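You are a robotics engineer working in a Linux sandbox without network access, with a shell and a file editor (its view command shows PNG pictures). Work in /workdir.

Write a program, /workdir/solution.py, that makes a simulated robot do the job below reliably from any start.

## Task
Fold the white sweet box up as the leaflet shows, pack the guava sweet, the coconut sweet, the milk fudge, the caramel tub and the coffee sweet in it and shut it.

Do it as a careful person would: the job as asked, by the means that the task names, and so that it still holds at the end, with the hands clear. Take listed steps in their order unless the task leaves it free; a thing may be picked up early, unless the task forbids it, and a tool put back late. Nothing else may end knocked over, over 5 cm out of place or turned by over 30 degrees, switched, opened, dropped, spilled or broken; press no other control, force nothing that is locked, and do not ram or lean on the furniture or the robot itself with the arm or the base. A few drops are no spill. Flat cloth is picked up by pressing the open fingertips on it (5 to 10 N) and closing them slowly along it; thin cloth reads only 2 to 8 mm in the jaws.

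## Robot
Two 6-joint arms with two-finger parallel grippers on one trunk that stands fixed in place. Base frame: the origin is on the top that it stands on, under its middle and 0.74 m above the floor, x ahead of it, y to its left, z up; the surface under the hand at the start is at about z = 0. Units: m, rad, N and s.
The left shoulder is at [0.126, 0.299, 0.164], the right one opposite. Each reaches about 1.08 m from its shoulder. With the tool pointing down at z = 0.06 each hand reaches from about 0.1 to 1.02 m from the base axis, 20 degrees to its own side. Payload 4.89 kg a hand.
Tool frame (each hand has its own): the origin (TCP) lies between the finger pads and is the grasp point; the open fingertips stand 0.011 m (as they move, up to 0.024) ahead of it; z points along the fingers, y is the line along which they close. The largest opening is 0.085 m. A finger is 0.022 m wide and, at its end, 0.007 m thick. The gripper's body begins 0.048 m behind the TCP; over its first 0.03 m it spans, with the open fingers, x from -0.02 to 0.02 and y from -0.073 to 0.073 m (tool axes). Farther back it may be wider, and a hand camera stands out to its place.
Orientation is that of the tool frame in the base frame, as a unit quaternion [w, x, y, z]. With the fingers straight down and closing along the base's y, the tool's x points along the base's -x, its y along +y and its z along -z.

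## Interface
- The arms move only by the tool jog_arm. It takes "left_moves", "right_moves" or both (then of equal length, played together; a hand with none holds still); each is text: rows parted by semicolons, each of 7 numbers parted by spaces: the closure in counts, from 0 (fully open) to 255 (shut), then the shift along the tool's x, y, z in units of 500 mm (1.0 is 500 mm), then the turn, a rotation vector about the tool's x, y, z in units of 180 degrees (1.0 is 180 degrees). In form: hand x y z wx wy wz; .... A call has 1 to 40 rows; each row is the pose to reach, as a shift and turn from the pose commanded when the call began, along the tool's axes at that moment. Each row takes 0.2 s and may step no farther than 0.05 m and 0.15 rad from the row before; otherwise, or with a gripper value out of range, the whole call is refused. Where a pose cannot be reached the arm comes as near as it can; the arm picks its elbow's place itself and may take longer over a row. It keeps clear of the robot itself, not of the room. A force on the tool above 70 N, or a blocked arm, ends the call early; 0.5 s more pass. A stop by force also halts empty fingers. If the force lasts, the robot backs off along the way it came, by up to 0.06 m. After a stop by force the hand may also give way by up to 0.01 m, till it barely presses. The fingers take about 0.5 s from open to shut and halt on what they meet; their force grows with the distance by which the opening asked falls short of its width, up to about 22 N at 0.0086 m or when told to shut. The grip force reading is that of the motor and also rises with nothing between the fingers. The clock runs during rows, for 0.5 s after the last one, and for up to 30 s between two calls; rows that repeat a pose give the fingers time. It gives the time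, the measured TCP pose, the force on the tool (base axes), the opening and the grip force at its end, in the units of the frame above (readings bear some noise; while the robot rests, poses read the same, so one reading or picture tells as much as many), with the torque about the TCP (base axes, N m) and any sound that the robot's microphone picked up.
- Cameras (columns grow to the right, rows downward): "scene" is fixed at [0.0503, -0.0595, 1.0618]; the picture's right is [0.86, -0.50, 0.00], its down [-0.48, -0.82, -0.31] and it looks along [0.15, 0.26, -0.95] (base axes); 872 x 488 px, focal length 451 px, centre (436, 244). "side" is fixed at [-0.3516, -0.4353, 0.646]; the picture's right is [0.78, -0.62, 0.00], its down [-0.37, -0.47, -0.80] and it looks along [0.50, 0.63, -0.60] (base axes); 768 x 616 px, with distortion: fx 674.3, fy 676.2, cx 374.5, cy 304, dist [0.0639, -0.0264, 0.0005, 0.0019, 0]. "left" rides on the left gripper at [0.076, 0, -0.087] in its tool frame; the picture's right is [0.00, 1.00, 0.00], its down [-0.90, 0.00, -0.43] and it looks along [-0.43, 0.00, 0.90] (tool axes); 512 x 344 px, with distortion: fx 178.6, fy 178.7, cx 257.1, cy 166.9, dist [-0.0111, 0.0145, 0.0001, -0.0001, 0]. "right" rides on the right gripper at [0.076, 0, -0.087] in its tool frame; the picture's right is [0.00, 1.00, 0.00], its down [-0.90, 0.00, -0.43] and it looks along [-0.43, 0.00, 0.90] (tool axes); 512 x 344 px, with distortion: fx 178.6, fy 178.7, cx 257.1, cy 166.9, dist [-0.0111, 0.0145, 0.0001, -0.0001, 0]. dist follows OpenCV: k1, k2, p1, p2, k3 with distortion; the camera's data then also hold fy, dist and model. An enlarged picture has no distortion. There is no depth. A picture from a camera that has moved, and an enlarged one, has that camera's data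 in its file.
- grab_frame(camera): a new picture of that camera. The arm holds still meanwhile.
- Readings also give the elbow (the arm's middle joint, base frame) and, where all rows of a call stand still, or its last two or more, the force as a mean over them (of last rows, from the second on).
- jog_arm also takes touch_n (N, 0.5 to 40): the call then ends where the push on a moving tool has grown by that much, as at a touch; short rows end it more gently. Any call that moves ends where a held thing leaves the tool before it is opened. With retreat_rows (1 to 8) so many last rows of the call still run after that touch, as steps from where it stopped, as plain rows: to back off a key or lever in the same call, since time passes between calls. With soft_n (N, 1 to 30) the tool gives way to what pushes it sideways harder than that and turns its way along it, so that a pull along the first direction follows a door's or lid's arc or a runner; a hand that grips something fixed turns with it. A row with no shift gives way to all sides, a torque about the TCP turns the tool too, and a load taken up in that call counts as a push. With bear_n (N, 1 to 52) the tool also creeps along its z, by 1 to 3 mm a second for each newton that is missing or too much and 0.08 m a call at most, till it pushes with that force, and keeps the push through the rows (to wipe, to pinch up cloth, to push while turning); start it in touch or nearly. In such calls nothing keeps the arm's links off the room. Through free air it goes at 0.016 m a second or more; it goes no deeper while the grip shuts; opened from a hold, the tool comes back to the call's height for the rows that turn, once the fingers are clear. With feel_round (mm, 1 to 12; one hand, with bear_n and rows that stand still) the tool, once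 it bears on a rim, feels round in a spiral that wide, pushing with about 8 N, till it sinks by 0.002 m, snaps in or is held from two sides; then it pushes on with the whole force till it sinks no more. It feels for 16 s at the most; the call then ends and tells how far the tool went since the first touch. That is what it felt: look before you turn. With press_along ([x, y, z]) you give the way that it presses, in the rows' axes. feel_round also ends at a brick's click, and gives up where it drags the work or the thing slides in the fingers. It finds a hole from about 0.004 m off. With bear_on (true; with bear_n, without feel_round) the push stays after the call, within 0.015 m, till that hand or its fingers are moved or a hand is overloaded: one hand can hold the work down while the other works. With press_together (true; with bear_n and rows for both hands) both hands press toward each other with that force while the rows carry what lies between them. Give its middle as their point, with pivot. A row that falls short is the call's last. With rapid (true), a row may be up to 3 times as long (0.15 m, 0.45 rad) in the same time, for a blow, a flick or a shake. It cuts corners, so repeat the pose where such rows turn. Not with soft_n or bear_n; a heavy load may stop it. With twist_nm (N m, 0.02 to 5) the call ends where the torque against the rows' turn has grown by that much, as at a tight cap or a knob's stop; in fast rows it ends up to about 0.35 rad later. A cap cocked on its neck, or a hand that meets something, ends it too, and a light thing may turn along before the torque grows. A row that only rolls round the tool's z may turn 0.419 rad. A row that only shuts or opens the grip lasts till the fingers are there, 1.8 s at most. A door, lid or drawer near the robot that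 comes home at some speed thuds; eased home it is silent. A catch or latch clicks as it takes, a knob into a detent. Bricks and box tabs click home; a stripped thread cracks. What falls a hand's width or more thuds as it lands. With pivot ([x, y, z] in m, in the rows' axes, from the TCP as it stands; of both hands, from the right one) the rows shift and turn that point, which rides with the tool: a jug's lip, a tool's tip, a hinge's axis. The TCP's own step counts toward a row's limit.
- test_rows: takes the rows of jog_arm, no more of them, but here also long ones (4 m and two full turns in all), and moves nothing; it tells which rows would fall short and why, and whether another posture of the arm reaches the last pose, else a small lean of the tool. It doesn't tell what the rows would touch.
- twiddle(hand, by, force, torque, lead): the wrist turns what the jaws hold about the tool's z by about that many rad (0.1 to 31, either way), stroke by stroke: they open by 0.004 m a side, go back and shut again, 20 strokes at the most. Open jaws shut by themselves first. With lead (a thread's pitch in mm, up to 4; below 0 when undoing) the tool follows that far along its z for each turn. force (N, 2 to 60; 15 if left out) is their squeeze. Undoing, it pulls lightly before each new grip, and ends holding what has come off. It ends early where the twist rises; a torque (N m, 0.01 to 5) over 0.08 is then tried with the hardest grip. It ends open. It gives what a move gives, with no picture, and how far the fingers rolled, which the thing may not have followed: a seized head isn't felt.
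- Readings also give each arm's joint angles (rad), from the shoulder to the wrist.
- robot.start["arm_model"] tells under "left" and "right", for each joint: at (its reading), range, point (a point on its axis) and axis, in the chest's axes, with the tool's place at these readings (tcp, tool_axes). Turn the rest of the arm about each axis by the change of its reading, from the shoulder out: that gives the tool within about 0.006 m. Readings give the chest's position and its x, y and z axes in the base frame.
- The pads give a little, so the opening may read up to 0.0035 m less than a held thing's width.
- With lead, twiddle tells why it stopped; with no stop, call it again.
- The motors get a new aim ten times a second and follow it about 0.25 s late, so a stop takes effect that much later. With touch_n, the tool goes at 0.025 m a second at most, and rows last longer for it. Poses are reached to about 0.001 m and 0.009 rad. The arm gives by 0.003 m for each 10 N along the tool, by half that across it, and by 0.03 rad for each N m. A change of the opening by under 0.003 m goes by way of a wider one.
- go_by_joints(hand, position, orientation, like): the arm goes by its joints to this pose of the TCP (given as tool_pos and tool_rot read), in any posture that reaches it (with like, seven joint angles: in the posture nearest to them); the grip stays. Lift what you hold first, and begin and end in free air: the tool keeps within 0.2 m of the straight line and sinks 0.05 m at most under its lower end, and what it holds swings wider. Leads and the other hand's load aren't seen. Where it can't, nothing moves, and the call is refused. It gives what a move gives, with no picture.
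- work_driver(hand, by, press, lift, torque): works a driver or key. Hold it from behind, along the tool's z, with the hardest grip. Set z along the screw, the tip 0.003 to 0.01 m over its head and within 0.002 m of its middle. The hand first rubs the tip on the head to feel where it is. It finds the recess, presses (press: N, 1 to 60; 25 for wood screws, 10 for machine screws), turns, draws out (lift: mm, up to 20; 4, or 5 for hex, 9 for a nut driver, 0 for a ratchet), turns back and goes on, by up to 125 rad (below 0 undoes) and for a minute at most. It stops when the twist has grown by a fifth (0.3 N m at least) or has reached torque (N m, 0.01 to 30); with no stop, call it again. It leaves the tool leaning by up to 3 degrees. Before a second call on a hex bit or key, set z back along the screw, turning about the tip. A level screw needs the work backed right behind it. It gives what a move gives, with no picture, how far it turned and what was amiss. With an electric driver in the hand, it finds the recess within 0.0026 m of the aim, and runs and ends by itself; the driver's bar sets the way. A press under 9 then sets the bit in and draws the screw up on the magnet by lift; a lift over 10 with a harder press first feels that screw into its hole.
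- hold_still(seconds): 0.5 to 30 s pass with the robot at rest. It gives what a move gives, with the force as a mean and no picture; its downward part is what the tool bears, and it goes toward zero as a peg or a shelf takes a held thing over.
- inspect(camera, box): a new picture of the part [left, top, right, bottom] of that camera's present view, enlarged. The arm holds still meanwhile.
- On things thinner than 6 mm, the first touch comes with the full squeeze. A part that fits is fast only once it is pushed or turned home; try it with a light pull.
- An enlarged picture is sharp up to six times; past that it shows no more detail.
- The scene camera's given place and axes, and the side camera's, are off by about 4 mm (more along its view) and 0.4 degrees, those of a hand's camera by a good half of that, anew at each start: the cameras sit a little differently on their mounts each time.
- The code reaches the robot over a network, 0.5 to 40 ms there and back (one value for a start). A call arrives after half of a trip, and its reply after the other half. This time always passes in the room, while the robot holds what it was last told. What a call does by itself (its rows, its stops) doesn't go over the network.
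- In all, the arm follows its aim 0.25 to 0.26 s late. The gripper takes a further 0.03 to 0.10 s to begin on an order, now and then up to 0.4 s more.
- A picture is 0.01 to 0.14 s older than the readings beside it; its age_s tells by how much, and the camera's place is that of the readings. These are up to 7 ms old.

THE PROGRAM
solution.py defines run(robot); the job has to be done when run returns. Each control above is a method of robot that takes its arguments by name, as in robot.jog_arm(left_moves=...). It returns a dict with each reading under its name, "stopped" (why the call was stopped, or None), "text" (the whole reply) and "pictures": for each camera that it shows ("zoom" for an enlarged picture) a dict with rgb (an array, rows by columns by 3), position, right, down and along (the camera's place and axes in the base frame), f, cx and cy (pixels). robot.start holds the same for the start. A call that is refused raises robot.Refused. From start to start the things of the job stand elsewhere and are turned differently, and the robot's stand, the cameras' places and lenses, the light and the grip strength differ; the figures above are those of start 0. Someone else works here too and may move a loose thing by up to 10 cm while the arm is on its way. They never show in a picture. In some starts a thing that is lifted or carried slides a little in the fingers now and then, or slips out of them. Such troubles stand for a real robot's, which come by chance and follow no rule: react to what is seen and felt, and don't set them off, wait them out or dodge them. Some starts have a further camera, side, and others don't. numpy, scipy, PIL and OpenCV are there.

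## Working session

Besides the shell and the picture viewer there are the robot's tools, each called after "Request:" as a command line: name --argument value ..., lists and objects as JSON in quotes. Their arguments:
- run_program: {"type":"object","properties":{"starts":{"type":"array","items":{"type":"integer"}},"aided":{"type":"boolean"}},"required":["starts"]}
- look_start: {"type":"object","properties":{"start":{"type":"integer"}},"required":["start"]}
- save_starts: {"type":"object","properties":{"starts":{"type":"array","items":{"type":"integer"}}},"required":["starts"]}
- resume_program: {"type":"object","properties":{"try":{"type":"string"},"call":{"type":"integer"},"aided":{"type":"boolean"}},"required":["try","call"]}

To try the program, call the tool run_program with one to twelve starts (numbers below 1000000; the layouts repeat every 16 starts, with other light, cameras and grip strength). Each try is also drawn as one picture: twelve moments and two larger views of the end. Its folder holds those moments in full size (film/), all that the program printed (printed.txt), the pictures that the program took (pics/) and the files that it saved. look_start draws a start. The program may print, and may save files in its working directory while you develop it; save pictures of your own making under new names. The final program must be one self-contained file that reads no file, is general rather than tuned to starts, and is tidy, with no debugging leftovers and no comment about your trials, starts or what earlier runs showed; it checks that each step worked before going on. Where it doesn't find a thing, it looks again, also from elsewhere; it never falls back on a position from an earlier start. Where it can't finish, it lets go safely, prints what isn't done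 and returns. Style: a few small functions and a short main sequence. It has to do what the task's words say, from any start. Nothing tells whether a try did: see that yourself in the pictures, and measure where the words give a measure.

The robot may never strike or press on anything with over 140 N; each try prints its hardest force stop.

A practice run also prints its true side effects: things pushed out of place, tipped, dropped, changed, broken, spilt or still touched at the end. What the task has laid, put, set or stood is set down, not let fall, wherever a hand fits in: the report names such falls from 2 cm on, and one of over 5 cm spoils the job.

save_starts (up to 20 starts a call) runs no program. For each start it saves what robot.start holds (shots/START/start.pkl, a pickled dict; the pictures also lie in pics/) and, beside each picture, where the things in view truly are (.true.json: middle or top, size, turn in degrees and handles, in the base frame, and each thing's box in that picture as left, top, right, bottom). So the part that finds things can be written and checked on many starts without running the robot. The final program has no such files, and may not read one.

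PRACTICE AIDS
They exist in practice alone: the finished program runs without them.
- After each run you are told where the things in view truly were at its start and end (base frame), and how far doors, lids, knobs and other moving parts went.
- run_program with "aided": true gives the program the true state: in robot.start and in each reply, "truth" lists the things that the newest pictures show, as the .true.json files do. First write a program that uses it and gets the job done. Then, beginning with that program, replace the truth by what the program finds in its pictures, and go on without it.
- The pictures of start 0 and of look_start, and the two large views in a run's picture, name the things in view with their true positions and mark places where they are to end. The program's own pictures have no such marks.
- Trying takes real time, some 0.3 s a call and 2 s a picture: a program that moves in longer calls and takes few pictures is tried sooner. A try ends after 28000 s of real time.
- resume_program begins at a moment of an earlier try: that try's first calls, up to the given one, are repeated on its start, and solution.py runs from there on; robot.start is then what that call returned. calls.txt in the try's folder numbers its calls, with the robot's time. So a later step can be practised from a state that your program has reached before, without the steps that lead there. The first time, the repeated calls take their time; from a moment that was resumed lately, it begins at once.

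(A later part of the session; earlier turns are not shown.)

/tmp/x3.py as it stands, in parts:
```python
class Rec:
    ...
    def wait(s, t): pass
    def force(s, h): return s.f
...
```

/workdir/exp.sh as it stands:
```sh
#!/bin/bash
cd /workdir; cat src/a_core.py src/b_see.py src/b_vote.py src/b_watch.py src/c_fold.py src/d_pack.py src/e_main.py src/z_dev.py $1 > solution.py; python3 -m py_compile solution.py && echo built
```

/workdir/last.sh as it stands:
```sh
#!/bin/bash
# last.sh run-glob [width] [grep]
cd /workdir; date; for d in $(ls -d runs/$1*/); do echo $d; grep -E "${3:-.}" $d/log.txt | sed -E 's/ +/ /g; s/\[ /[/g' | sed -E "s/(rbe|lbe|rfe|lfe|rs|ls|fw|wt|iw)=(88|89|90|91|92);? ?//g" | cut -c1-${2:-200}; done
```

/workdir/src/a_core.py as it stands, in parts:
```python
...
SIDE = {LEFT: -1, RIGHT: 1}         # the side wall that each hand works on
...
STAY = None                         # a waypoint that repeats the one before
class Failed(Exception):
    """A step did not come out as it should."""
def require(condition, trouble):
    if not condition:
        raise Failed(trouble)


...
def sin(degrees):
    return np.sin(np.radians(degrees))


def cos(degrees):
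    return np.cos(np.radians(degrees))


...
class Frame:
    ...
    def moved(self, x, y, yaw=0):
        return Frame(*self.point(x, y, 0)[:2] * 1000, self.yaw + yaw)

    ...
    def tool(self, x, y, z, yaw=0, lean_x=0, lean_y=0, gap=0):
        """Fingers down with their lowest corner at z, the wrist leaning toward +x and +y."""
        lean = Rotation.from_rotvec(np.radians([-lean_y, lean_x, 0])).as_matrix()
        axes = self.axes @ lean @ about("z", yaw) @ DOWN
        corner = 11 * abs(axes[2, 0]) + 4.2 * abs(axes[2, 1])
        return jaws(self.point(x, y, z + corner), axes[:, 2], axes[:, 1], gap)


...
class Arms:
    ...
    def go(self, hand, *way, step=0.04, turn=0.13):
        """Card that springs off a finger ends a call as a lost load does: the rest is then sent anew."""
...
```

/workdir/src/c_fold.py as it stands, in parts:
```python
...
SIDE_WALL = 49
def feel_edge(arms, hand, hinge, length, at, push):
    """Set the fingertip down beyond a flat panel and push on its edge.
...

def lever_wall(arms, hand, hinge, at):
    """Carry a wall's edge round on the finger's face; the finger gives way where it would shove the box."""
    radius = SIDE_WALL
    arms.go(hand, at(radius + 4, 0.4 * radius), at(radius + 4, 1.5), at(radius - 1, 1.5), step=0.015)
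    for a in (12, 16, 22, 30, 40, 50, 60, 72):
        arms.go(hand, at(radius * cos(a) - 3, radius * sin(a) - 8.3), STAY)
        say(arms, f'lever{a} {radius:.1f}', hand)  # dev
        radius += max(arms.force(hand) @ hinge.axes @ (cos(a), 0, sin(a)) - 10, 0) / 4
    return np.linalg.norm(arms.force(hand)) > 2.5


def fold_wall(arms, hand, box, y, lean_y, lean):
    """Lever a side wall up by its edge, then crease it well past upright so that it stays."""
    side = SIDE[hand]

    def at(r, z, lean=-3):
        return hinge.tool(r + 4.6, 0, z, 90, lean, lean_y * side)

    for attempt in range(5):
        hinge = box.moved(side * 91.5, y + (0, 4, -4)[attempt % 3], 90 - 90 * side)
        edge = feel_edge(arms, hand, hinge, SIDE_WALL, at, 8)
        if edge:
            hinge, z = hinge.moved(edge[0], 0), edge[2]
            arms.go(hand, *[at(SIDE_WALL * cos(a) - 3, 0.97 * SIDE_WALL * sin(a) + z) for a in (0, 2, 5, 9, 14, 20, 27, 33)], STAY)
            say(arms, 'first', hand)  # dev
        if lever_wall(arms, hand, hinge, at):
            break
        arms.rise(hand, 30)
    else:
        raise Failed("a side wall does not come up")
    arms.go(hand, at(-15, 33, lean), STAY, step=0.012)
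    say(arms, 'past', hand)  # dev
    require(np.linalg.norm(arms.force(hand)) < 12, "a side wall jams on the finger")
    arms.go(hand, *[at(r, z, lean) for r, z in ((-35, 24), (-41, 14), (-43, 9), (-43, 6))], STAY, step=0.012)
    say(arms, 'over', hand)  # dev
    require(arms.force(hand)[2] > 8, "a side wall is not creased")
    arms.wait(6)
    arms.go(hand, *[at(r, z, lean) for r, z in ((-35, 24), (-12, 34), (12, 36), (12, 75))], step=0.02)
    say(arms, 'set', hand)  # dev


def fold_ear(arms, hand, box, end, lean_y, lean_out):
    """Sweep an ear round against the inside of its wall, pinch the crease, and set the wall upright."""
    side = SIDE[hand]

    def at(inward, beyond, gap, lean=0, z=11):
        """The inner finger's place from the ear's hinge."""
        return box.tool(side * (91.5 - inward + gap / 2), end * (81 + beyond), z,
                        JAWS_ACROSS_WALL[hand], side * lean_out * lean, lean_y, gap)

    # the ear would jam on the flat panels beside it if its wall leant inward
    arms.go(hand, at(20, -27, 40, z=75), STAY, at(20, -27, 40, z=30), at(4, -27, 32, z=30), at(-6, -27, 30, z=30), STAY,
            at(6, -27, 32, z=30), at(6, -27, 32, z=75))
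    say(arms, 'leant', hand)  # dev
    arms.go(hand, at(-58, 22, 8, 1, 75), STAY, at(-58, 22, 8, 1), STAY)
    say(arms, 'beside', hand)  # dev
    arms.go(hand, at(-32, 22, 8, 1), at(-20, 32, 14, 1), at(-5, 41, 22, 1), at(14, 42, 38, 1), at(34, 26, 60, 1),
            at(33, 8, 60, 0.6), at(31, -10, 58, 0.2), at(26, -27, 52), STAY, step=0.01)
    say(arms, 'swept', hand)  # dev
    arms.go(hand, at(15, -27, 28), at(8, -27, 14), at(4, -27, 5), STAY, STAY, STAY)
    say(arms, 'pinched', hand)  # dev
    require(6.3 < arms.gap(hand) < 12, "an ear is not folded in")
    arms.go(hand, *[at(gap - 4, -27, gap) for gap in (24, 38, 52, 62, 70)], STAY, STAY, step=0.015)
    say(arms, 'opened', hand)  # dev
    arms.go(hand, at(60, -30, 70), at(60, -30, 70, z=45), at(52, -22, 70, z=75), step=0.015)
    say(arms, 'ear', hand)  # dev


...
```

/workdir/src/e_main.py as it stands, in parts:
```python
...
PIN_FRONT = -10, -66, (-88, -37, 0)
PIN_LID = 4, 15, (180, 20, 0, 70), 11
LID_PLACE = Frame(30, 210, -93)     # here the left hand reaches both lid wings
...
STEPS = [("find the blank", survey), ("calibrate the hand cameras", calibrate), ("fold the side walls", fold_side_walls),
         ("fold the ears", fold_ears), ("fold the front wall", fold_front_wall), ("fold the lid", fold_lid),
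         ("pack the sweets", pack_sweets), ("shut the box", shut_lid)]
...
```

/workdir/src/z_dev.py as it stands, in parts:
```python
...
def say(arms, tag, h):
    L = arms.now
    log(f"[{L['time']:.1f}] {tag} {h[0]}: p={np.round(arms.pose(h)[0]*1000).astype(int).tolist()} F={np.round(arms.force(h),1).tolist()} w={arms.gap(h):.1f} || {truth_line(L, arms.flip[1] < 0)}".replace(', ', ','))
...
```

```bash
cd /workdir && ./last.sh 080 150 | sed -E 's/ (rbe|rfe|lbe|lfe)=-?[0-9]+;?//g; s/ w=0.[01] \|\|//'
```

```text
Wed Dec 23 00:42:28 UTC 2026
runs/080_start305/
restored /workdir/runs/076_start305/states.txt 2
[34.9] STEP 2
[39.2] pin r: p=[134,159,29] F=[1.5,-0.8,7.0] BOX [97,189,2] -3 t0
[45.2] see fold_side_walls/bring_blank [30,188,0] d0.3 q1.00 n201 err [-1.4,-1.5,-0.4]
[49.9] pin r: p=[68,161,28] F=[6.7,-9.8,29.0] BOX [30,192,2] 0 t0
[51.2] see fold_side_walls/bring_blank/hold [28,190,-1] d0.3 q0.99 n118 err [-1.8,-1.7,-0.6]
 edge -0.5 r -3.1 f 10.8 z -2.7
[65.0] first l: p=[-107,215,49] F=[-8.6,3.6,-0.3] BOX [30,193,1] -1 t0; rs=31
[67.4] lever12 49.0 l: p=[-116,214,28] F=[-21.3,3.6,4.1] BOX [33,193,1] -1 t0; rs=7
[68.3] lever16 51.9 l: p=[-116,214,31] F=[-10.3,2.1,0.9] BOX [33,193,1] -1 t0; rs=11
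[69.2] lever22 52.0 l: p=[-114,215,36] F=[-9.7,1.8,1.3] BOX [33,193,1] -1 t0; rs=18
[70.2] lever30 52.0 l: p=[-111,214,43] F=[-12.7,2.3,2.2] BOX [33,193,1] -1 t0; rs=26
[71.1] lever40 52.5 l: p=[-106,214,51] F=[-10.4,1.9,2.6] BOX [33,193,1] -1 t0; rs=37
[72.0] lever50 52.5 l: p=[-98,213,58] F=[-6.1,0.4,0.9] BOX [33,193,1] -1 t0; rs=42
[72.9] lever60 52.5 l: p=[-91,213,64] F=[-8.9,1.3,4.8] BOX [33,193,1] -1 t0; rs=52
[73.8] lever72 52.5 l: p=[-81,213,70] F=[-7.8,1.1,8.3] BOX [33,193,1] -1 t0; rs=66
[75.1] past l: p=[-55,211,65] F=[3.5,1.9,22.6] BOX [33,193,1] -1 t0; rs=109
RETRY a side wall jams on the finger
[79.5] see fold_side_walls/fold_near_wall/fold_side_wall [30,192,-1] d0.4 q0.97 n147 err [-1.9,-0.6,-0.4]
[82.3] pin r: p=[68,164,28] F=[8.9,-8.2,30.5] BOX [31,194,1] -1 t0; rs=59
[83.3] see fold_side_walls/fold_near_wall/fold_side_wall/hold [29,193,-1] d0.4 q0.97 n128 err [-1.5,-0.8,-0.4]
[100.2] no edge l: p=[-104,217,27] F=[-3.7,1.5,12.7] BOX [31,194,1] -1 t0; rs=81
[102.6] lever12 49.0 l: p=[-111,218,28] F=[-2.5,-0.1,5.8] BOX [31,194,1] -1 t0; rs=65
[103.5] lever16 49.0 l: p=[-109,218,30] F=[-0.4,0.2,-0.9] BOX [31,194,1] -1 t0; rs=59
[104.5] lever22 49.0 l: p=[-108,218,35] F=[0.7,0.1,-0.4] BOX [31,194,1] -1 t0; rs=59
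[105.4] lever30 49.0 l: p=[-104,219,41] F=[0.0,-0.8,0.7] BOX [31,194,1] -1 t0; rs=59
[106.3] lever40 49.0 l: p=[-99,219,49] F=[1.3,0.6,-0.5] BOX [31,194,1] -1 t0; rs=59
[107.2] lever50 49.0 l: p=[-94,219,55] F=[-0.3,-0.5,0.0] BOX [31,194,1] -1 t0; rs=66
[108.1] lever60 49.0 l: p=[-86,218,59] F=[-0.5,-0.1,-0.2] BOX [31,194,1] -1 t0; rs=76
[109.0] lever72 49.0 l: p=[-77,219,63] F=[-0.9,-0.1,0.0] BOX [30,194,1] -1 t0; rs=86
[125.0] no edge l: p=[-102,221,26] F=[-2.3,-0.3,8.6] BOX [30,195,1] -1 t0; rs=85
[127.5] lever12 49.0 l: p=[-111,222,28] F=[-3.8,1.3,6.0] BOX [30,195,1] -1 t0; rs=64
[128.4] lever16 49.0 l: p=[-109,222,30] F=[0.2,-0.1,-0.3] BOX [30,195,1] -1 t0; rs=59
[129.3] lever22 49.0 l: p=[-107,222,35] F=[0.4,-0.6,-0.6] BOX [30,195,1] -1 t0; rs=59
[130.2] lever30 49.0 l: p=[-104,223,41] F=[0.6,-0.2,0.8] BOX [30,195,1] -1 t0; rs=59
[131.1] lever40 49.0 l: p=[-99,222,48] F=[-0.6,-0.1,-0.2] BOX [30,195,1] -1 t0; rs=60
[132.1] lever50 49.0 l: p=[-94,222,54] F=[-0.6,0.5,-0.4] BOX [30,195,1] -1 t0; rs=66
[133.0] lever60 49.0 l: p=[-87,222,60] F=[-0.1,-0.8,0.4] BOX [30,195,1] -1 t0; rs=75
[133.9] lever72 49.0 l: p=[-78,222,63] F=[-1.8,0.2,-0.9] BOX [30,195,1] -1 t0; rs=86
[149.9] no edge l: p=[-104,213,26] F=[-2.2,1.1,9.2] BOX [30,195,1] -1 t0; rs=83
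[152.3] lever12 49.0 l: p=[-111,214,28] F=[-2.0,0.4,5.3] BOX [30,195,1] -1 t0; rs=64
[153.2] lever16 49.0 l: p=[-110,214,31] F=[0.3,0.5,-0.8] BOX [30,195,1] -1 t0; rs=59
[154.1] lever22 49.0 l: p=[-109,214,35] F=[-0.2,0.0,1.1] BOX [30,195,1] -1 t0; rs=59
[155.1] lever30 49.0 l: p=[-105,215,41] F=[-0.5,-0.2,-0.4] BOX [30,195,1] -1 t0; rs=59
[156.0] lever40 49.0 l: p=[-101,215,48] F=[0.3,0.3,1.1] BOX [30,195,1] -1 t0; rs=59
[156.9] lever50 49.0 l: p=[-95,215,55] F=[-0.2,1.4,0.6] BOX [30,195,1] -1 t0; rs=66
[157.8] lever60 49.0 l: p=[-88,215,60] F=[0.1,-0.9,-0.3] BOX [30,195,1] -1 t0; rs=74
[158.7] lever72 49.0 l: p=[-78,214,64] F=[-1.1,-0.6,0.6] BOX [30,195,1] -1 t0; rs=86
[174.7] no edge l: p=[-103,218,25] F=[-1.8,0.1,9.3] BOX [30,195,1] -1 t0; rs=85
[177.1] lever12 49.0 l: p=[-110,220,29] F=[-3.7,0.3,4.9] BOX [30,195,1] -1 t0; rs=64
[178.0] lever16 49.0 l: p=[-109,220,30] F=[-0.6,1.3,0.4] BOX [30,195,1] -1 t0; rs=59
[179.0] lever22 49.0 l: p=[-109,220,35] F=[0.5,-0.3,0.7] BOX [30,195,1] -1 t0; rs=59
[179.9] lever30 49.0 l: p=[-106,220,41] F=[-0.8,-0.5,0.3] BOX [30,195,1] -1 t0; rs=59
[180.8] lever40 49.0 l: p=[-101,219,47] F=[-0.1,-0.3,-0.7] BOX [30,195,1] -1 t0; rs=59
[181.7] lever50 49.0 l: p=[-95,218,53] F=[0.1,-0.1,0.4] BOX [30,195,1] -1 t0; rs=66
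[182.6] lever60 49.0 l: p=[-87,219,58] F=[-0.6,0.0,0.4] BOX [30,195,1] -1 t0; rs=75
[183.5] lever72 49.0 l: p=[-78,218,62] F=[-1.1,-0.5,-1.5] BOX [30,195,1] -1 t0; rs=86
[201.8] no edge l: p=[-102,221,25] F=[-2.4,-2.1,6.2] BOX [30,195,1] -1 t0; 
[204.2] lever12 49.0 l: p=[-112,223,28] F=[-2.4,2.2,4.7] BOX [30,195,1] -1 t0; rs=64
[205.1] lever16 49.0 l: p=[-110,223,30] F=[0.1,-0.6,-0.5] BOX [30,195,1] -1 t0; rs=59
[206.0] lever22 49.0 l: p=[-108,222,34] F=[-0.1,-0.6,-1.0] BOX [30,195,1] -1 t0; rs=59
[207.0] lever30 49.0 l: p=[-105,223,41] F=[-0.6,0.1,0.2] BOX [30,195,1] -1 t0; rs=59
[207.9] lever40 49.0 l: p=[-100,224,48] F=[-0.2,-0.3,0.0] BOX [30,195,1] -1 t0; rs=59
[208.8] lever50 49.0 l: p=[-94,223,54] F=[-0.2,0.2,-0.1] BOX [30,195,1] -1 t0; rs=67
[209.7] lever60 49.0 l: p=[-87,223,58] F=[-1.0,-0.8,1.1] BOX [30,195,1] -1 t0; rs=75
[210.6] lever72 49.0 l: p=[-78,224,63] F=[-0.8,-0.8,-0.8] BOX [30,195,1] -1 t0; rs=86
RETRY a side wall does not come up
[215.9] see fold_side_walls/fold_near_wall/fold_side_wall [28,193,-1] d0.5 q0.97 n145 err [-1.3,-0.5,-0.3]
[218.7] pin r: p=[65,164,29] F=[6.5,-8.9,27.6] BOX [29,195,1] -1 t0; rs=59
[219.6] see fold_side_walls/fold_near_wall/fold_side_wall/hold [27,195,-1] d0.4 q0.97 n112 err [-1.8,-0.5,-0.4]
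[236.5] no edge l: p=[-106,219,26] F=[-3.1,1.6,10.2] w=0.2 || BOX [28,196,1] -1 t0; rs=83
[238.9] lever12 49.0 l: p=[-114,221,28] F=[-2.8,1.2,3.1] w=0.2 || BOX [28,196,1] -1 t0; rs=62
[239.8] lever16 49.0 l: p=[-113,220,30] F=[-0.3,-0.1,-0.7] w=0.2 || BOX [28,196,1] -1 t0; rs=59
[240.7] lever22 49.0 l: p=[-112,220,35] F=[-0.3,0.2,-0.5] w=0.2 || BOX [28,196,1] -1 t0; rs=59
[241.6] lever30 49.0 l: p=[-109,220,41] F=[-0.4,1.0,0.2] w=0.2 || BOX [28,196,1] -1 t0; rs=59
[242.6] lever40 49.0 l: p=[-104,220,49] F=[-0.5,0.2,0.2] w=0.2 || BOX [28,196,1] -1 t0; rs=59
[243.5] lever50 49.0 l: p=[-98,220,55] F=[-0.5,0.0,0.1] w=0.2 || BOX [28,196,1] -1 t0; rs=64
[244.4] lever60 49.0 l: p=[-91,220,59] F=[-1.4,0.3,-0.4] w=0.2 || BOX [28,196,1] -1 t0; rs=73
[245.3] lever72 49.0 l: p=[-82,220,63] F=[-1.3,-0.7,-0.2] w=0.2 || BOX [28,196,1] -1 t0; rs=83
[262.4] no edge l: p=[-105,224,26] F=[-2.3,0.1,10.2] w=0.2 || BOX [28,197,1] -1 t0; rs=85
[264.8] lever12 49.0 l: p=[-114,224,28] F=[-2.5,0.8,4.9] w=0.2 || BOX [28,197,1] -1 t0; rs=64
[265.7] lever16 49.0 l: p=[-112,225,30] F=[0.5,0.2,0.0] w=0.2 || BOX [28,197,1] -1 t0; rs=59
[266.7] lever22 49.0 l: p=[-111,225,35] F=[-0.2,0.2,-1.4] w=0.2 || BOX [28,197,1] -1 t0; rs=59
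[267.6] lever30 49.0 l: p=[-108,224,41] F=[0.0,0.7,0.9] w=0.2 || BOX [28,197,1] -1 t0; rs=59
[268.5] lever40 49.0 l: p=[-103,225,47] F=[0.6,0.6,0.5] w=0.2 || BOX [28,197,1] -1 t0; rs=59
[269.4] lever50 49.0 l: p=[-96,224,54] F=[-0.7,0.4,0.1] w=0.2 || BOX [28,197,1] -1 t0; rs=66
[270.3] lever60 49.0 l: p=[-90,224,59] F=[-2.0,0.7,-0.2] w=0.2 || BOX [28,197,1] -1 t0; rs=73
[271.2] lever72 49.0 l: p=[-81,224,63] F=[-1.8,0.0,0.6] w=0.2 || BOX [28,197,1] -1 t0; rs=84
[287.2] no edge l: p=[-107,216,26] F=[-3.2,0.1,13.3] w=0.2 || BOX [28,197,1] -1 t0; rs=81
[289.6] lever12 49.0 l: p=[-115,216,28] F=[-2.6,-0.2,4.1] w=0.2 || BOX [28,197,1] -1 t0; rs=63
[290.6] lever16 49.0 l: p=[-114,217,29] F=[-1.0,1.1,0.4] w=0.2 || BOX [28,197,1] -1 t0; rs=59
[291.5] lever22 49.0 l: p=[-111,216,34] F=[0.2,1.1,-0.1] w=0.2 || BOX [28,197,1] -1 t0; rs=59
[292.4] lever30 49.0 l: p=[-108,217,40] F=[0.1,0.1,0.4] w=0.2 || BOX [28,197,1] -1 t0; rs=59
[293.3] lever40 49.0 l: p=[-103,217,48] F=[0.1,-0.3,0.6] w=0.2 || BOX [28,197,1] -1 t0; rs=59
[294.2] lever50 49.0 l: p=[-98,216,54] F=[-0.9,-0.1,-0.5] w=0.2 || BOX [28,197,1] -1 t0; rs=64
[295.1] lever60 49.0 l: p=[-91,216,59] F=[-1.0,-0.1,0.0] w=0.2 || BOX [28,197,1] -1 t0; rs=73
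[296.1] lever72 49.0 l: p=[-82,216,64] F=[-1.4,0.7,0.6] w=0.2 || BOX [28,197,1] -1 t0; rs=84
[312.0] no edge l: p=[-106,220,25] F=[-3.5,0.6,10.9] w=0.2 || BOX [28,197,1] -1 t0; rs=83
[314.5] lever12 49.0 l: p=[-115,221,28] F=[-3.4,-1.1,3.6] w=0.2 || BOX [28,197,1] -1 t0; rs=64
[315.4] lever16 49.0 l: p=[-113,222,29] F=[0.6,0.2,0.7] w=0.2 || BOX [28,197,1] -1 t0; rs=63
[316.3] lever22 49.0 l: p=[-111,221,34] F=[0.9,-0.9,0.0] w=0.2 || BOX [28,197,1] -1 t0; rs=59
[317.2] lever30 49.0 l: p=[-109,222,40] F=[0.1,0.1,-0.4] w=0.2 || BOX [28,197,1] -1 t0; rs=59
[318.1] lever40 49.0 l: p=[-105,221,47] F=[-0.3,0.3,0.4] w=0.2 || BOX [28,197,1] -1 t0; rs=59
[319.1] lever50 49.0 l: p=[-98,222,53] F=[-0.3,-1.1,-0.4] w=0.2 || BOX [28,197,1] -1 t0; rs=64
[320.0] lever60 49.0 l: p=[-91,221,58] F=[-0.3,0.1,0.4] w=0.2 || BOX [28,197,1] -1 t0; rs=73
[320.9] lever72 49.0 l: p=[-82,221,62] F=[-0.7,1.4,0.1] w=0.2 || BOX [28,197,1] -1 t0; rs=83
[336.9] no edge l: p=[-106,224,25] F=[-3.1,0.8,10.3] w=0.2 || BOX [28,197,1] -1 t0; rs=83
[339.3] lever12 49.0 l: p=[-116,225,28] F=[-2.7,0.3,4.5] w=0.2 || BOX [28,197,1] -1 t0; rs=63
[340.2] lever16 49.0 l: p=[-114,225,30] F=[0.5,0.0,0.1] w=0.2 || BOX [28,197,1] -1 t0; rs=59
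[341.2] lever22 49.0 l: p=[-112,225,34] F=[-0.8,-0.7,-0.3] w=0.2 || BOX [28,197,1] -1 t0; rs=59
[342.1] lever30 49.0 l: p=[-110,225,40] F=[0.2,-0.1,0.0] w=0.2 || BOX [28,197,1] -1 t0; rs=59
[343.0] lever40 49.0 l: p=[-104,225,47] F=[0.4,-0.4,0.2] w=0.2 || BOX [28,197,1] -1 t0; rs=59
[343.9] lever50 49.0 l: p=[-98,225,53] F=[-0.9,-0.4,0.4] w=0.2 || BOX [28,197,1] -1 t0; rs=64
[344.8] lever60 49.0 l: p=[-91,224,58] F=[-0.4,0.3,0.8] w=0.2 || BOX [28,197,1] -1 t0; rs=73
[345.8] lever72 49.0 l: p=[-82,225,63] F=[-1.8,-0.7,-1.2] w=0.2 || BOX [28,197,1] -1 t0; rs=84
RETRY a side wall does not come up
[351.0] see fold_side_walls/fold_near_wall/fold_side_wall [26,196,-1] d0.5 q0.98 n146 err [-1.1,-1.1,-0.3]
[353.9] pin r: p=[64,168,29] F=[5.2,-10.2,29.7] BOX [26,198,1] -1 t0; rs=59
[354.8] see fold_side_walls/fold_near_wall/fold_side_wall/hold [25,197,-1] d0.5 q0.98 n127 err [-0.9,-0.6,-0.3]
FAILED a side wall does not get folded
[354.8] end l: p=[-110,197,162] F=[-0.1,-0.3,-0.6] BOX [26,198,1] -1 t0; rs=59
[354.8] end r: p=[64,168,29] F=[5.7,-9.5,30.0] BOX [26,198,1] -1 t0; rs=59
```

```bash
cd /workdir && python3 - <<'E'
s=open('src/c_fold.py').read()
old=s[s.index('def lever_wall('):s.index('def fold_ear(')]
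new='''def lever_wall(arms, hand, hinge, at):
    """Carry a wall's edge round on the finger's face; the finger gives way where it would shove the box."""
    radius = SIDE_WALL + 1
    arms.go(hand, at(radius + 3, 20), at(radius + 3, 1.5), at(radius - 2, 1.5), step=0.015)
    for a in (12, 16, 22, 30, 40, 50, 60, 72):
        arms.go(hand, at(radius * cos(a) - 3, radius * sin(a) - 8.5), STAY)
        say(arms, f'lever{a} {radius:.1f}', hand)  # dev
        radius += max(arms.force(hand) @ hinge.axes @ (cos(a), 0, sin(a)) - 11, 0) / 4


def fold_wall(arms, hand, box, y, lean_y, lean):
    """Lever a side wall up by its edge, then crease it well past upright so that it stays."""
    side = SIDE[hand]

    def at(r, z, lean=-3):
        return hinge.tool(r + 4.6, 0, z, 90, lean, lean_y * side)

    for shift in (0, 4, -4):
        hinge = box.moved(side * 91.5, y + shift, 90 - 90 * side)
        edge = feel_edge(arms, hand, hinge, SIDE_WALL, at, 8)
        if edge:
            hinge, z = hinge.moved(edge[0], 0), edge[2]
            arms.go(hand, *[at(SIDE_WALL * cos(a) - 3, 0.97 * SIDE_WALL * sin(a) + z) for a in (0, 2, 5, 9, 14, 20, 27, 33)], STAY)
            say(arms, 'first', hand)  # dev
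        lever_wall(arms, hand, hinge, at)
        arms.go(hand, at(-15, 35, lean), STAY, step=0.012)
        say(arms, 'past', hand)  # dev
        require(arms.force(hand) @ hinge.axes[:, 0] < 12, "a side wall jams on the finger")
        arms.go(hand, *[at(r, z, lean) for r, z in ((-35, 24), (-41, 14), (-43, 9), (-43, 6))], STAY, step=0.012)
        say(arms, 'over', hand)  # dev
        creased = arms.force(hand)[2] > 8
        if creased:
            arms.wait(6)
        arms.go(hand, *[at(r, z, lean) for r, z in ((-35, 24), (-12, 34), (12, 36), (12, 75))], step=0.02)
        say(arms, 'set', hand)  # dev
        if creased:
            return
    raise Failed("a side wall does not come up")


'''
open('src/c_fold.py','w').write(s.replace(old,new))
E
cat > /tmp/x9.py <<'E'

del STEPS[3:]
_lever = lever_wall; ONCE = [1]
def lever_wall(arms, hand, hinge, at):
    _lever(arms, hand, hinge, at)
    if ONCE:
        ONCE.pop(); arms.go(hand, at(-15, 35), STAY); raise Failed('test of the retry')
E
./exp.sh /tmp/x9.py
```

```text
built
```

Request:
resume_program --try "076_start305" --call 20 --aided true

```text
start 305: the program ran to its end; ended at 164 s after 84 calls; force stops 0; side effects: sweet box is still touched; picture: runs/081_start305/film.png
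truly, at the start (base frame, m): white sweet box middle [0.097, 0.189, 0.002], turned 177.0 degrees; guava sweet middle [0.315, 0.298, 0.018], turned -89.0 degrees; white sweet box inside top [0.097, 0.188, 0.003], turned 177.0 degrees; coconut sweet middle [0.311, 0.208, 0.018], turned -93.0 degrees; milk fudge middle [0.307, 0.118, 0.018], turned -99.0 degrees; caramel tub middle [0.302, 0.028, 0.018], turned -93.0 degrees; coffee sweet middle [0.298, -0.062, 0.018], turned -90.0 degrees; sweet box leaflet middle [0.509, 0.083, 0.133], turned -88.0 degrees; yellow face cloth middle [0.356, 0.613, 0.02], its own corners [[0.258, 0.627, 0.003], [0.335, 0.556, 0.003], [0.529, 0.632, 0.003], [0.325, 0.723, 0.005]], 34% lying open; sweets board middle [0.307, 0.118, 0.005], turned -93.0 degrees
truly, at the end (base frame, m): white sweet box middle [0.03, 0.174, 0.002], turned 180.0 degrees; guava sweet middle [0.315, 0.298, 0.018], turned -89.0 degrees; white sweet box inside top [0.03, 0.172, 0.003], turned 180.0 degrees; coconut sweet middle [0.311, 0.208, 0.018], turned -93.0 degrees; milk fudge middle [0.307, 0.118, 0.018], turned -99.0 degrees; caramel tub middle [0.302, 0.028, 0.018], turned -93.0 degrees; coffee sweet middle [0.298, -0.062, 0.018], turned -90.0 degrees; white sweet box right side middle [-0.062, 0.174, 0.026], turned to 88.8 degrees (shut 90.0, open 0.0); white sweet box front wall middle [0.031, 0.283, 0.002], turned to 0.1 degrees (shut 90.0, open 0.0); white sweet box right front ear middle [-0.081, 0.276, 0.026], turned to -44.0 degrees (shut 90.0, open 0.0); white sweet box right back ear middle [-0.081, 0.074, 0.026], turned to -44.0 degrees (shut 90.0, open 0.0); white sweet box back wall middle [0.03, 0.065, 0.002], turned to 0.2 degrees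 (shut 90.0, open 0.0); white sweet box wall top middle [0.031, 0.31, 0.002], turned to 0.0 degrees (shut 90.0, open 0.0); white sweet box left side middle [0.12, 0.173, 0.026], turned to 94.6 degrees (shut 90.0, open 0.0); white sweet box inner wall middle [0.031, 0.338, 0.002], turned to 0.0 degrees (shut 90.0, open 0.0); white sweet box left front ear middle [0.141, 0.275, 0.028], turned to -44.0 degrees (shut 90.0, open 0.0)
truly, parts that move: white sweet box left side turns from 90 (shut) to 0 (open) degrees: 0 at the start, 0 to 161.2 on the way, 94.6 at the end; white sweet box left front ear turns from 90 (shut) to 0 (open) degrees: -0 at the start, -78.9 to -0 on the way, -44 at the end; white sweet box left back ear turns from 90 (shut) to 0 (open) degrees: 0 at the start, -78.9 to 0.2 on the way, -44.1 at the end; white sweet box front wall turns from 90 (shut) to 0 (open) degrees: -0 at the start, -0 to 0.1 on the way, 0.1 at the end; white sweet box back wall turns from 90 (shut) to 0 (open) degrees: -0 at the start, -0 to 0.2 on the way, 0.2 at the end; white sweet box wall top turns from 90 (shut) to 0 (open) degrees: -0 at the start, -0 to -0 on the way, 0 at the end; white sweet box right side turns from 90 (shut) to 0 (open) degrees: 0 at the start, 0 to 161.2 on the way, 88.8 at the end; white sweet box inner wall turns from 90 (shut) to 0 (open) degrees: 0 at the start, 0 to 0 on the way, 0 at the end
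Trying again: test of the retry.
The box is folded, packed and shut.
```

```bash
cd /workdir && cat > wl.sh <<'E'
#!/bin/bash
./last.sh $1 150 "edge|first|lever|past|over [lr]|set [lr]|RETRY|FAIL" | sed -E 's/ (rbe|rfe|lbe|lfe)=-?[0-9]+;?//g; s/ [lr]: p=\[[-0-9,]+\]//; s/^\[[0-9.]+\] //; s/ w=0.[0-9] \|\| BOX//; s/,[12]\] / /; s/ t[01];?//; s/lever/L/; s/F=//' | tr '\n' '|' | sed -E 's/\| (edge|no edge)/\n\1/g; s/\|runs/\nruns/g'; echo
E
chmod +x wl.sh; ./wl.sh 081
cat > /tmp/x10.py <<'E'

del STEPS[6:]
E
./exp.sh /tmp/x10.py
```

```text
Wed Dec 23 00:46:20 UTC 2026
runs/081_start305/
edge -0.9 r -3.7 f 12.2 z -2.7|first [-10.6,3.8,1.2] [31,194 -1 rs=32|L12 50.0 [-22.3,4.5,4.1] [32,195 -1 rs=8|L16 52.9 [-13.6,1.8,3.5] [32,195 -1 rs=12|L22 53.7 [-8.7,1.9,1.8] [32,195 -1 rs=19|L30 53.7 [-12.2,2.7,2.7] [32,195 -1 rs=27|L40 53.9 [-9.7,2.0,2.9] [32,195 -1 rs=38|L50 53.9 [-6.7,-0.2,1.2] [32,195 -1 rs=42|L60 53.9 [0.0,0.3,0.5] [32,195 -1 rs=19|L72 53.9 [0.1,-0.1,0.3] [32,195 -1 rs=19|RETRY test of the retry
edge 3.4 r -1.5 f 19.8 z -2.7|first [-5.8,2.3,2.1] [30,196 -1 rs=44|L12 50.0 [-14.4,2.8,5.1] [30,196 -1 rs=22|L16 51.1 [-10.0,4.0,2.8] [30,196 -1 rs=26|L22 51.1 [-3.7,-0.6,1.1] [30,196 -1 rs=33|L30 51.1 [-2.7,0.3,-1.3] [30,196 -1 rs=36|L40 51.1 [-4.1,0.3,-0.9] [30,197 -1 rs=46|L50 51.1 [-3.5,0.3,-1.1] [30,197 -1 rs=55|L60 51.1 [-4.2,-0.8,0.0] [30,197 -1 rs=66|L72 51.1 [-3.6,2.1,1.0] [30,197 -1 rs=78|past [-2.7,1.9,0.6] [30,197 -1 rs=111|over [-8.9,5.4,24.0] [30,197 -1 rs=161|set [-0.3,0.3,-1.0] [30,197 -1 rs=95
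edge 1.8 r -1.5 f 9.5 z -0.9|first [12.3,-1.4,1.7] [30,174 0 ls=31; |L12 50.0 [7.7,0.2,0.7] [31,174 0 ls=6; |L16 50.0 [8.6,0.3,1.8] [30,174 0 ls=10; |L22 50.0 [8.9,1.2,1.2] [30,174 0 ls=16; |L30 50.0 [10.7,-2.7,1.6] [30,174 0 ls=24; |L40 50.0 [12.2,-2.3,3.4] [30,174 0 ls=35; |L50 50.1 [12.2,-5.8,5.4] [30,174 0 ls=46; |L60 50.4 [8.8,-5.7,6.8] [30,174 0 ls=58; |L72 50.4 [6.2,-0.8,8.0] [30,174 0 ls=72; |past [-1.5,-2.7,15.0] [30,174 0 ls=111; |over [10.9,-3.1,20.3] [30,174 0 ls=161; |set [-0.2,0.2,0.2] [30,174 0 ls=95; |
built
```

Request:
resume_program --try "076_start322" --call 144 --aided true

```text
start 322: the program ran to its end; ended at 424 s after 48 calls; force stops 0; side effects: none; picture: runs/082_start322/film.png
truly, at the start (base frame, m): white sweet box middle [0.011, 0.196, 0.002], turned 162.0 degrees; guava sweet middle [0.248, 0.346, 0.018], turned -84.0 degrees; white sweet box inside top [0.011, 0.194, 0.003], turned 162.0 degrees; coconut sweet middle [0.251, 0.256, 0.018], turned -88.0 degrees; milk fudge middle [0.254, 0.166, 0.018], turned -94.0 degrees; caramel tub middle [0.257, 0.076, 0.018], turned -88.0 degrees; coffee sweet middle [0.259, -0.014, 0.018], turned -85.0 degrees; sweet box leaflet middle [0.437, 0.12, 0.133], turned -93.0 degrees; yellow face cloth middle [0.306, 0.663, 0.02], its own corners [[0.208, 0.677, 0.003], [0.285, 0.605, 0.003], [0.479, 0.682, 0.003], [0.275, 0.773, 0.005]], 34% lying open; sweets board middle [0.254, 0.166, 0.005], turned -88.0 degrees
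truly, at the end (base frame, m): white sweet box middle [0.028, 0.212, 0.002], turned 87.0 degrees; guava sweet middle [0.248, 0.346, 0.018], turned -84.0 degrees; white sweet box inside top [0.026, 0.212, 0.003], turned 87.0 degrees; coconut sweet middle [0.251, 0.256, 0.018], turned -88.0 degrees; milk fudge middle [0.254, 0.166, 0.018], turned -94.0 degrees; caramel tub middle [0.257, 0.076, 0.018], turned -88.0 degrees; coffee sweet middle [0.259, -0.014, 0.018], turned -85.0 degrees; white sweet box wall top middle [0.109, 0.208, 0.051], turned to 90.6 degrees (shut 90.0, open 0.0); white sweet box inner wall middle [0.105, 0.208, 0.026], turned to 88.6 degrees (shut 90.0, open 0.0); white sweet box front wall middle [0.112, 0.207, 0.026], turned to 89.4 degrees (shut 90.0, open 0.0); white sweet box left front ear middle [0.105, 0.146, 0.026], turned to 89.6 degrees (shut 90.0, open 0.0); white sweet box left side middle [0.023, 0.121, 0.026], turned to 90.4 degrees (shut 90.0, open 0.0); white sweet box right front ear middle [0.112, 0.27, 0.026], turned to 89.6 degrees (shut 90.0, open 0.0); white sweet box right side middle [0.033, 0.303, 0.026], turned to 90.2 degrees (shut 90.0, open 0.0); white sweet box left back ear middle [-0.056, 0.153, 0.026], turned to 91.4 degrees (shut 90.0, open 0.0); white sweet box right back ear middle [-0.049, 0.28, 0.026], turned to 90.9 degrees (shut 90.0, open 0.0)
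truly, parts that move: white sweet box left lid wing turns from 90 (shut) to 0 (open) degrees: 0 at the start, 0 to 172 on the way, 102.2 at the end; white sweet box left back ear turns from 90 (shut) to 0 (open) degrees: 0 at the start, -78.8 to 172 on the way, 91.4 at the end; white sweet box left front ear turns from 90 (shut) to 0 (open) degrees: -0 at the start, -78.9 to 172 on the way, 89.6 at the end; white sweet box left side turns from 90 (shut) to 0 (open) degrees: 0 at the start, 0 to 161.2 on the way, 90.4 at the end; white sweet box front wall turns from 90 (shut) to 0 (open) degrees: -0 at the start, -0.1 to 90.6 on the way, 89.4 at the end; white sweet box wall top turns from 90 (shut) to 0 (open) degrees: -0 at the start, -0 to 98 on the way, 90.6 at the end; white sweet box inner wall turns from 90 (shut) to 0 (open) degrees: -0 at the start, -0 to 109.1 on the way, 88.6 at the end; white sweet box back wall turns from 90 (shut) to 0 (open) degrees: -0 at the start, -0.5 to 90.5 on the way, 90.5 at the end
The box is folded, packed and shut.
```

```bash
cd /workdir && cat > ll.sh <<'E'
#!/bin/bash
./last.sh $1 190 "swept l|pinched l|rolled l|STEP [56]|see fold_lid|pin r|RETRY|FAIL|!" | sed -n '/^runs/p;/STEP 5/,/STEP 6/p' | sed -E 's/ (fw|lbe|rbe|lfe|rfe|ls|rs|iw|wt|lf|l)=-?[0-9]+;?//g; s/fold_lid\///; s/^\[[0-9.]+\] //'
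E
chmod +x ll.sh; ./ll.sh 082
```

```text
runs/082_start322/
STEP 5
see hold_for_lid [-5,205,-90] d0.2 q1.00 n305 err [-0.0,0.9,-0.1]
see hold_for_lid/carry [29,210,-93] d0.2 q0.95 n285 err [-1.0,0.6,-0.2]
pin r: p=[49,206,20] F=[5.5,-2.4,30.1] w=74.2 || BOX [30,209,2] -93 t0; 
see hold_for_lid/hold [30,209,-94] d0.8 q0.97 n237 err [0.2,-0.4,-0.5]
see keep_straight [29,210,-93] d0.9 q0.99 n260 err [0.4,-0.1,0.1]
rolled l: p=[-154,279,161] F=[-0.5,-0.9,0.1] w=3.1 || BOX [29,210,1] -93 t0; rlw=134; 
swept l: p=[-172,298,146] F=[-0.2,5.2,0.3] w=15.3 || BOX [28,209,1] -92 t0; rlw=153; 
pinched l: p=[-179,298,139] F=[-1.2,2.0,1.1] w=6.4 || BOX [28,209,1] -92 t0; rlw=172; 
see turn_in_wing/keep_straight [27,211,-91] d0.9 q0.98 n206 err [-0.6,1.8,0.6]
rolled l: p=[-160,157,160] F=[-1.1,4.0,0.8] w=4.0 || BOX [28,210,1] -92 t0; llw=132; 
swept l: p=[-179,138,146] F=[-1.0,-5.6,0.1] w=19.2 || BOX [28,213,1] -93 t0; llw=143; 
pinched l: p=[-187,140,140] F=[-2.7,-1.2,2.5] w=6.7 || BOX [28,213,1] -93 t0; llw=172; 
see turn_in_wing/keep_straight [27,214,-93] d1.1 q0.91 n189 err [-1.1,1.0,0.2]
 [422.7] ! stopped in row 3 (right hand): the held thing left the tool; the commanded pose is now the measured one
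```

```bash
cd /workdir && python3 - <<'E'
s=open('src/c_fold.py').read()
old=s[s.index('def lever_wall('):s.index('def fold_wall(')]
new='''def lever_wall(arms, hand, hinge, at):
    """Carry a wall's edge round on the finger's face; the finger gives way where it would shove the box."""
    bite = 3
    arms.go(hand, at(SIDE_WALL + 4, 20), at(SIDE_WALL + 4, 1.5), at(SIDE_WALL - 1, 1.5), step=0.015)
    for a in (12, 16, 22, 30, 40, 50, 60, 72):
        arms.go(hand, at(SIDE_WALL * cos(a) - bite, SIDE_WALL * sin(a) - 8.3), STAY)
        say(arms, f'lever{a} {bite:.1f}', hand)  # dev
        bite -= max(arms.force(hand) @ hinge.axes[:, 0] - 15, 0) / 5


'''
open('src/c_fold.py','w').write(s.replace(old,new))
s=open('src/e_main.py').read()
s=s.replace('PIN_LID = 4, 15, (180, 20, 0, 70), 11','PIN_LID = 4, 15, (180, 20, 0, 70), 13.5')
open('src/e_main.py','w').write(s)
E
./exp.sh /tmp/x10.py
```

```text
built
```

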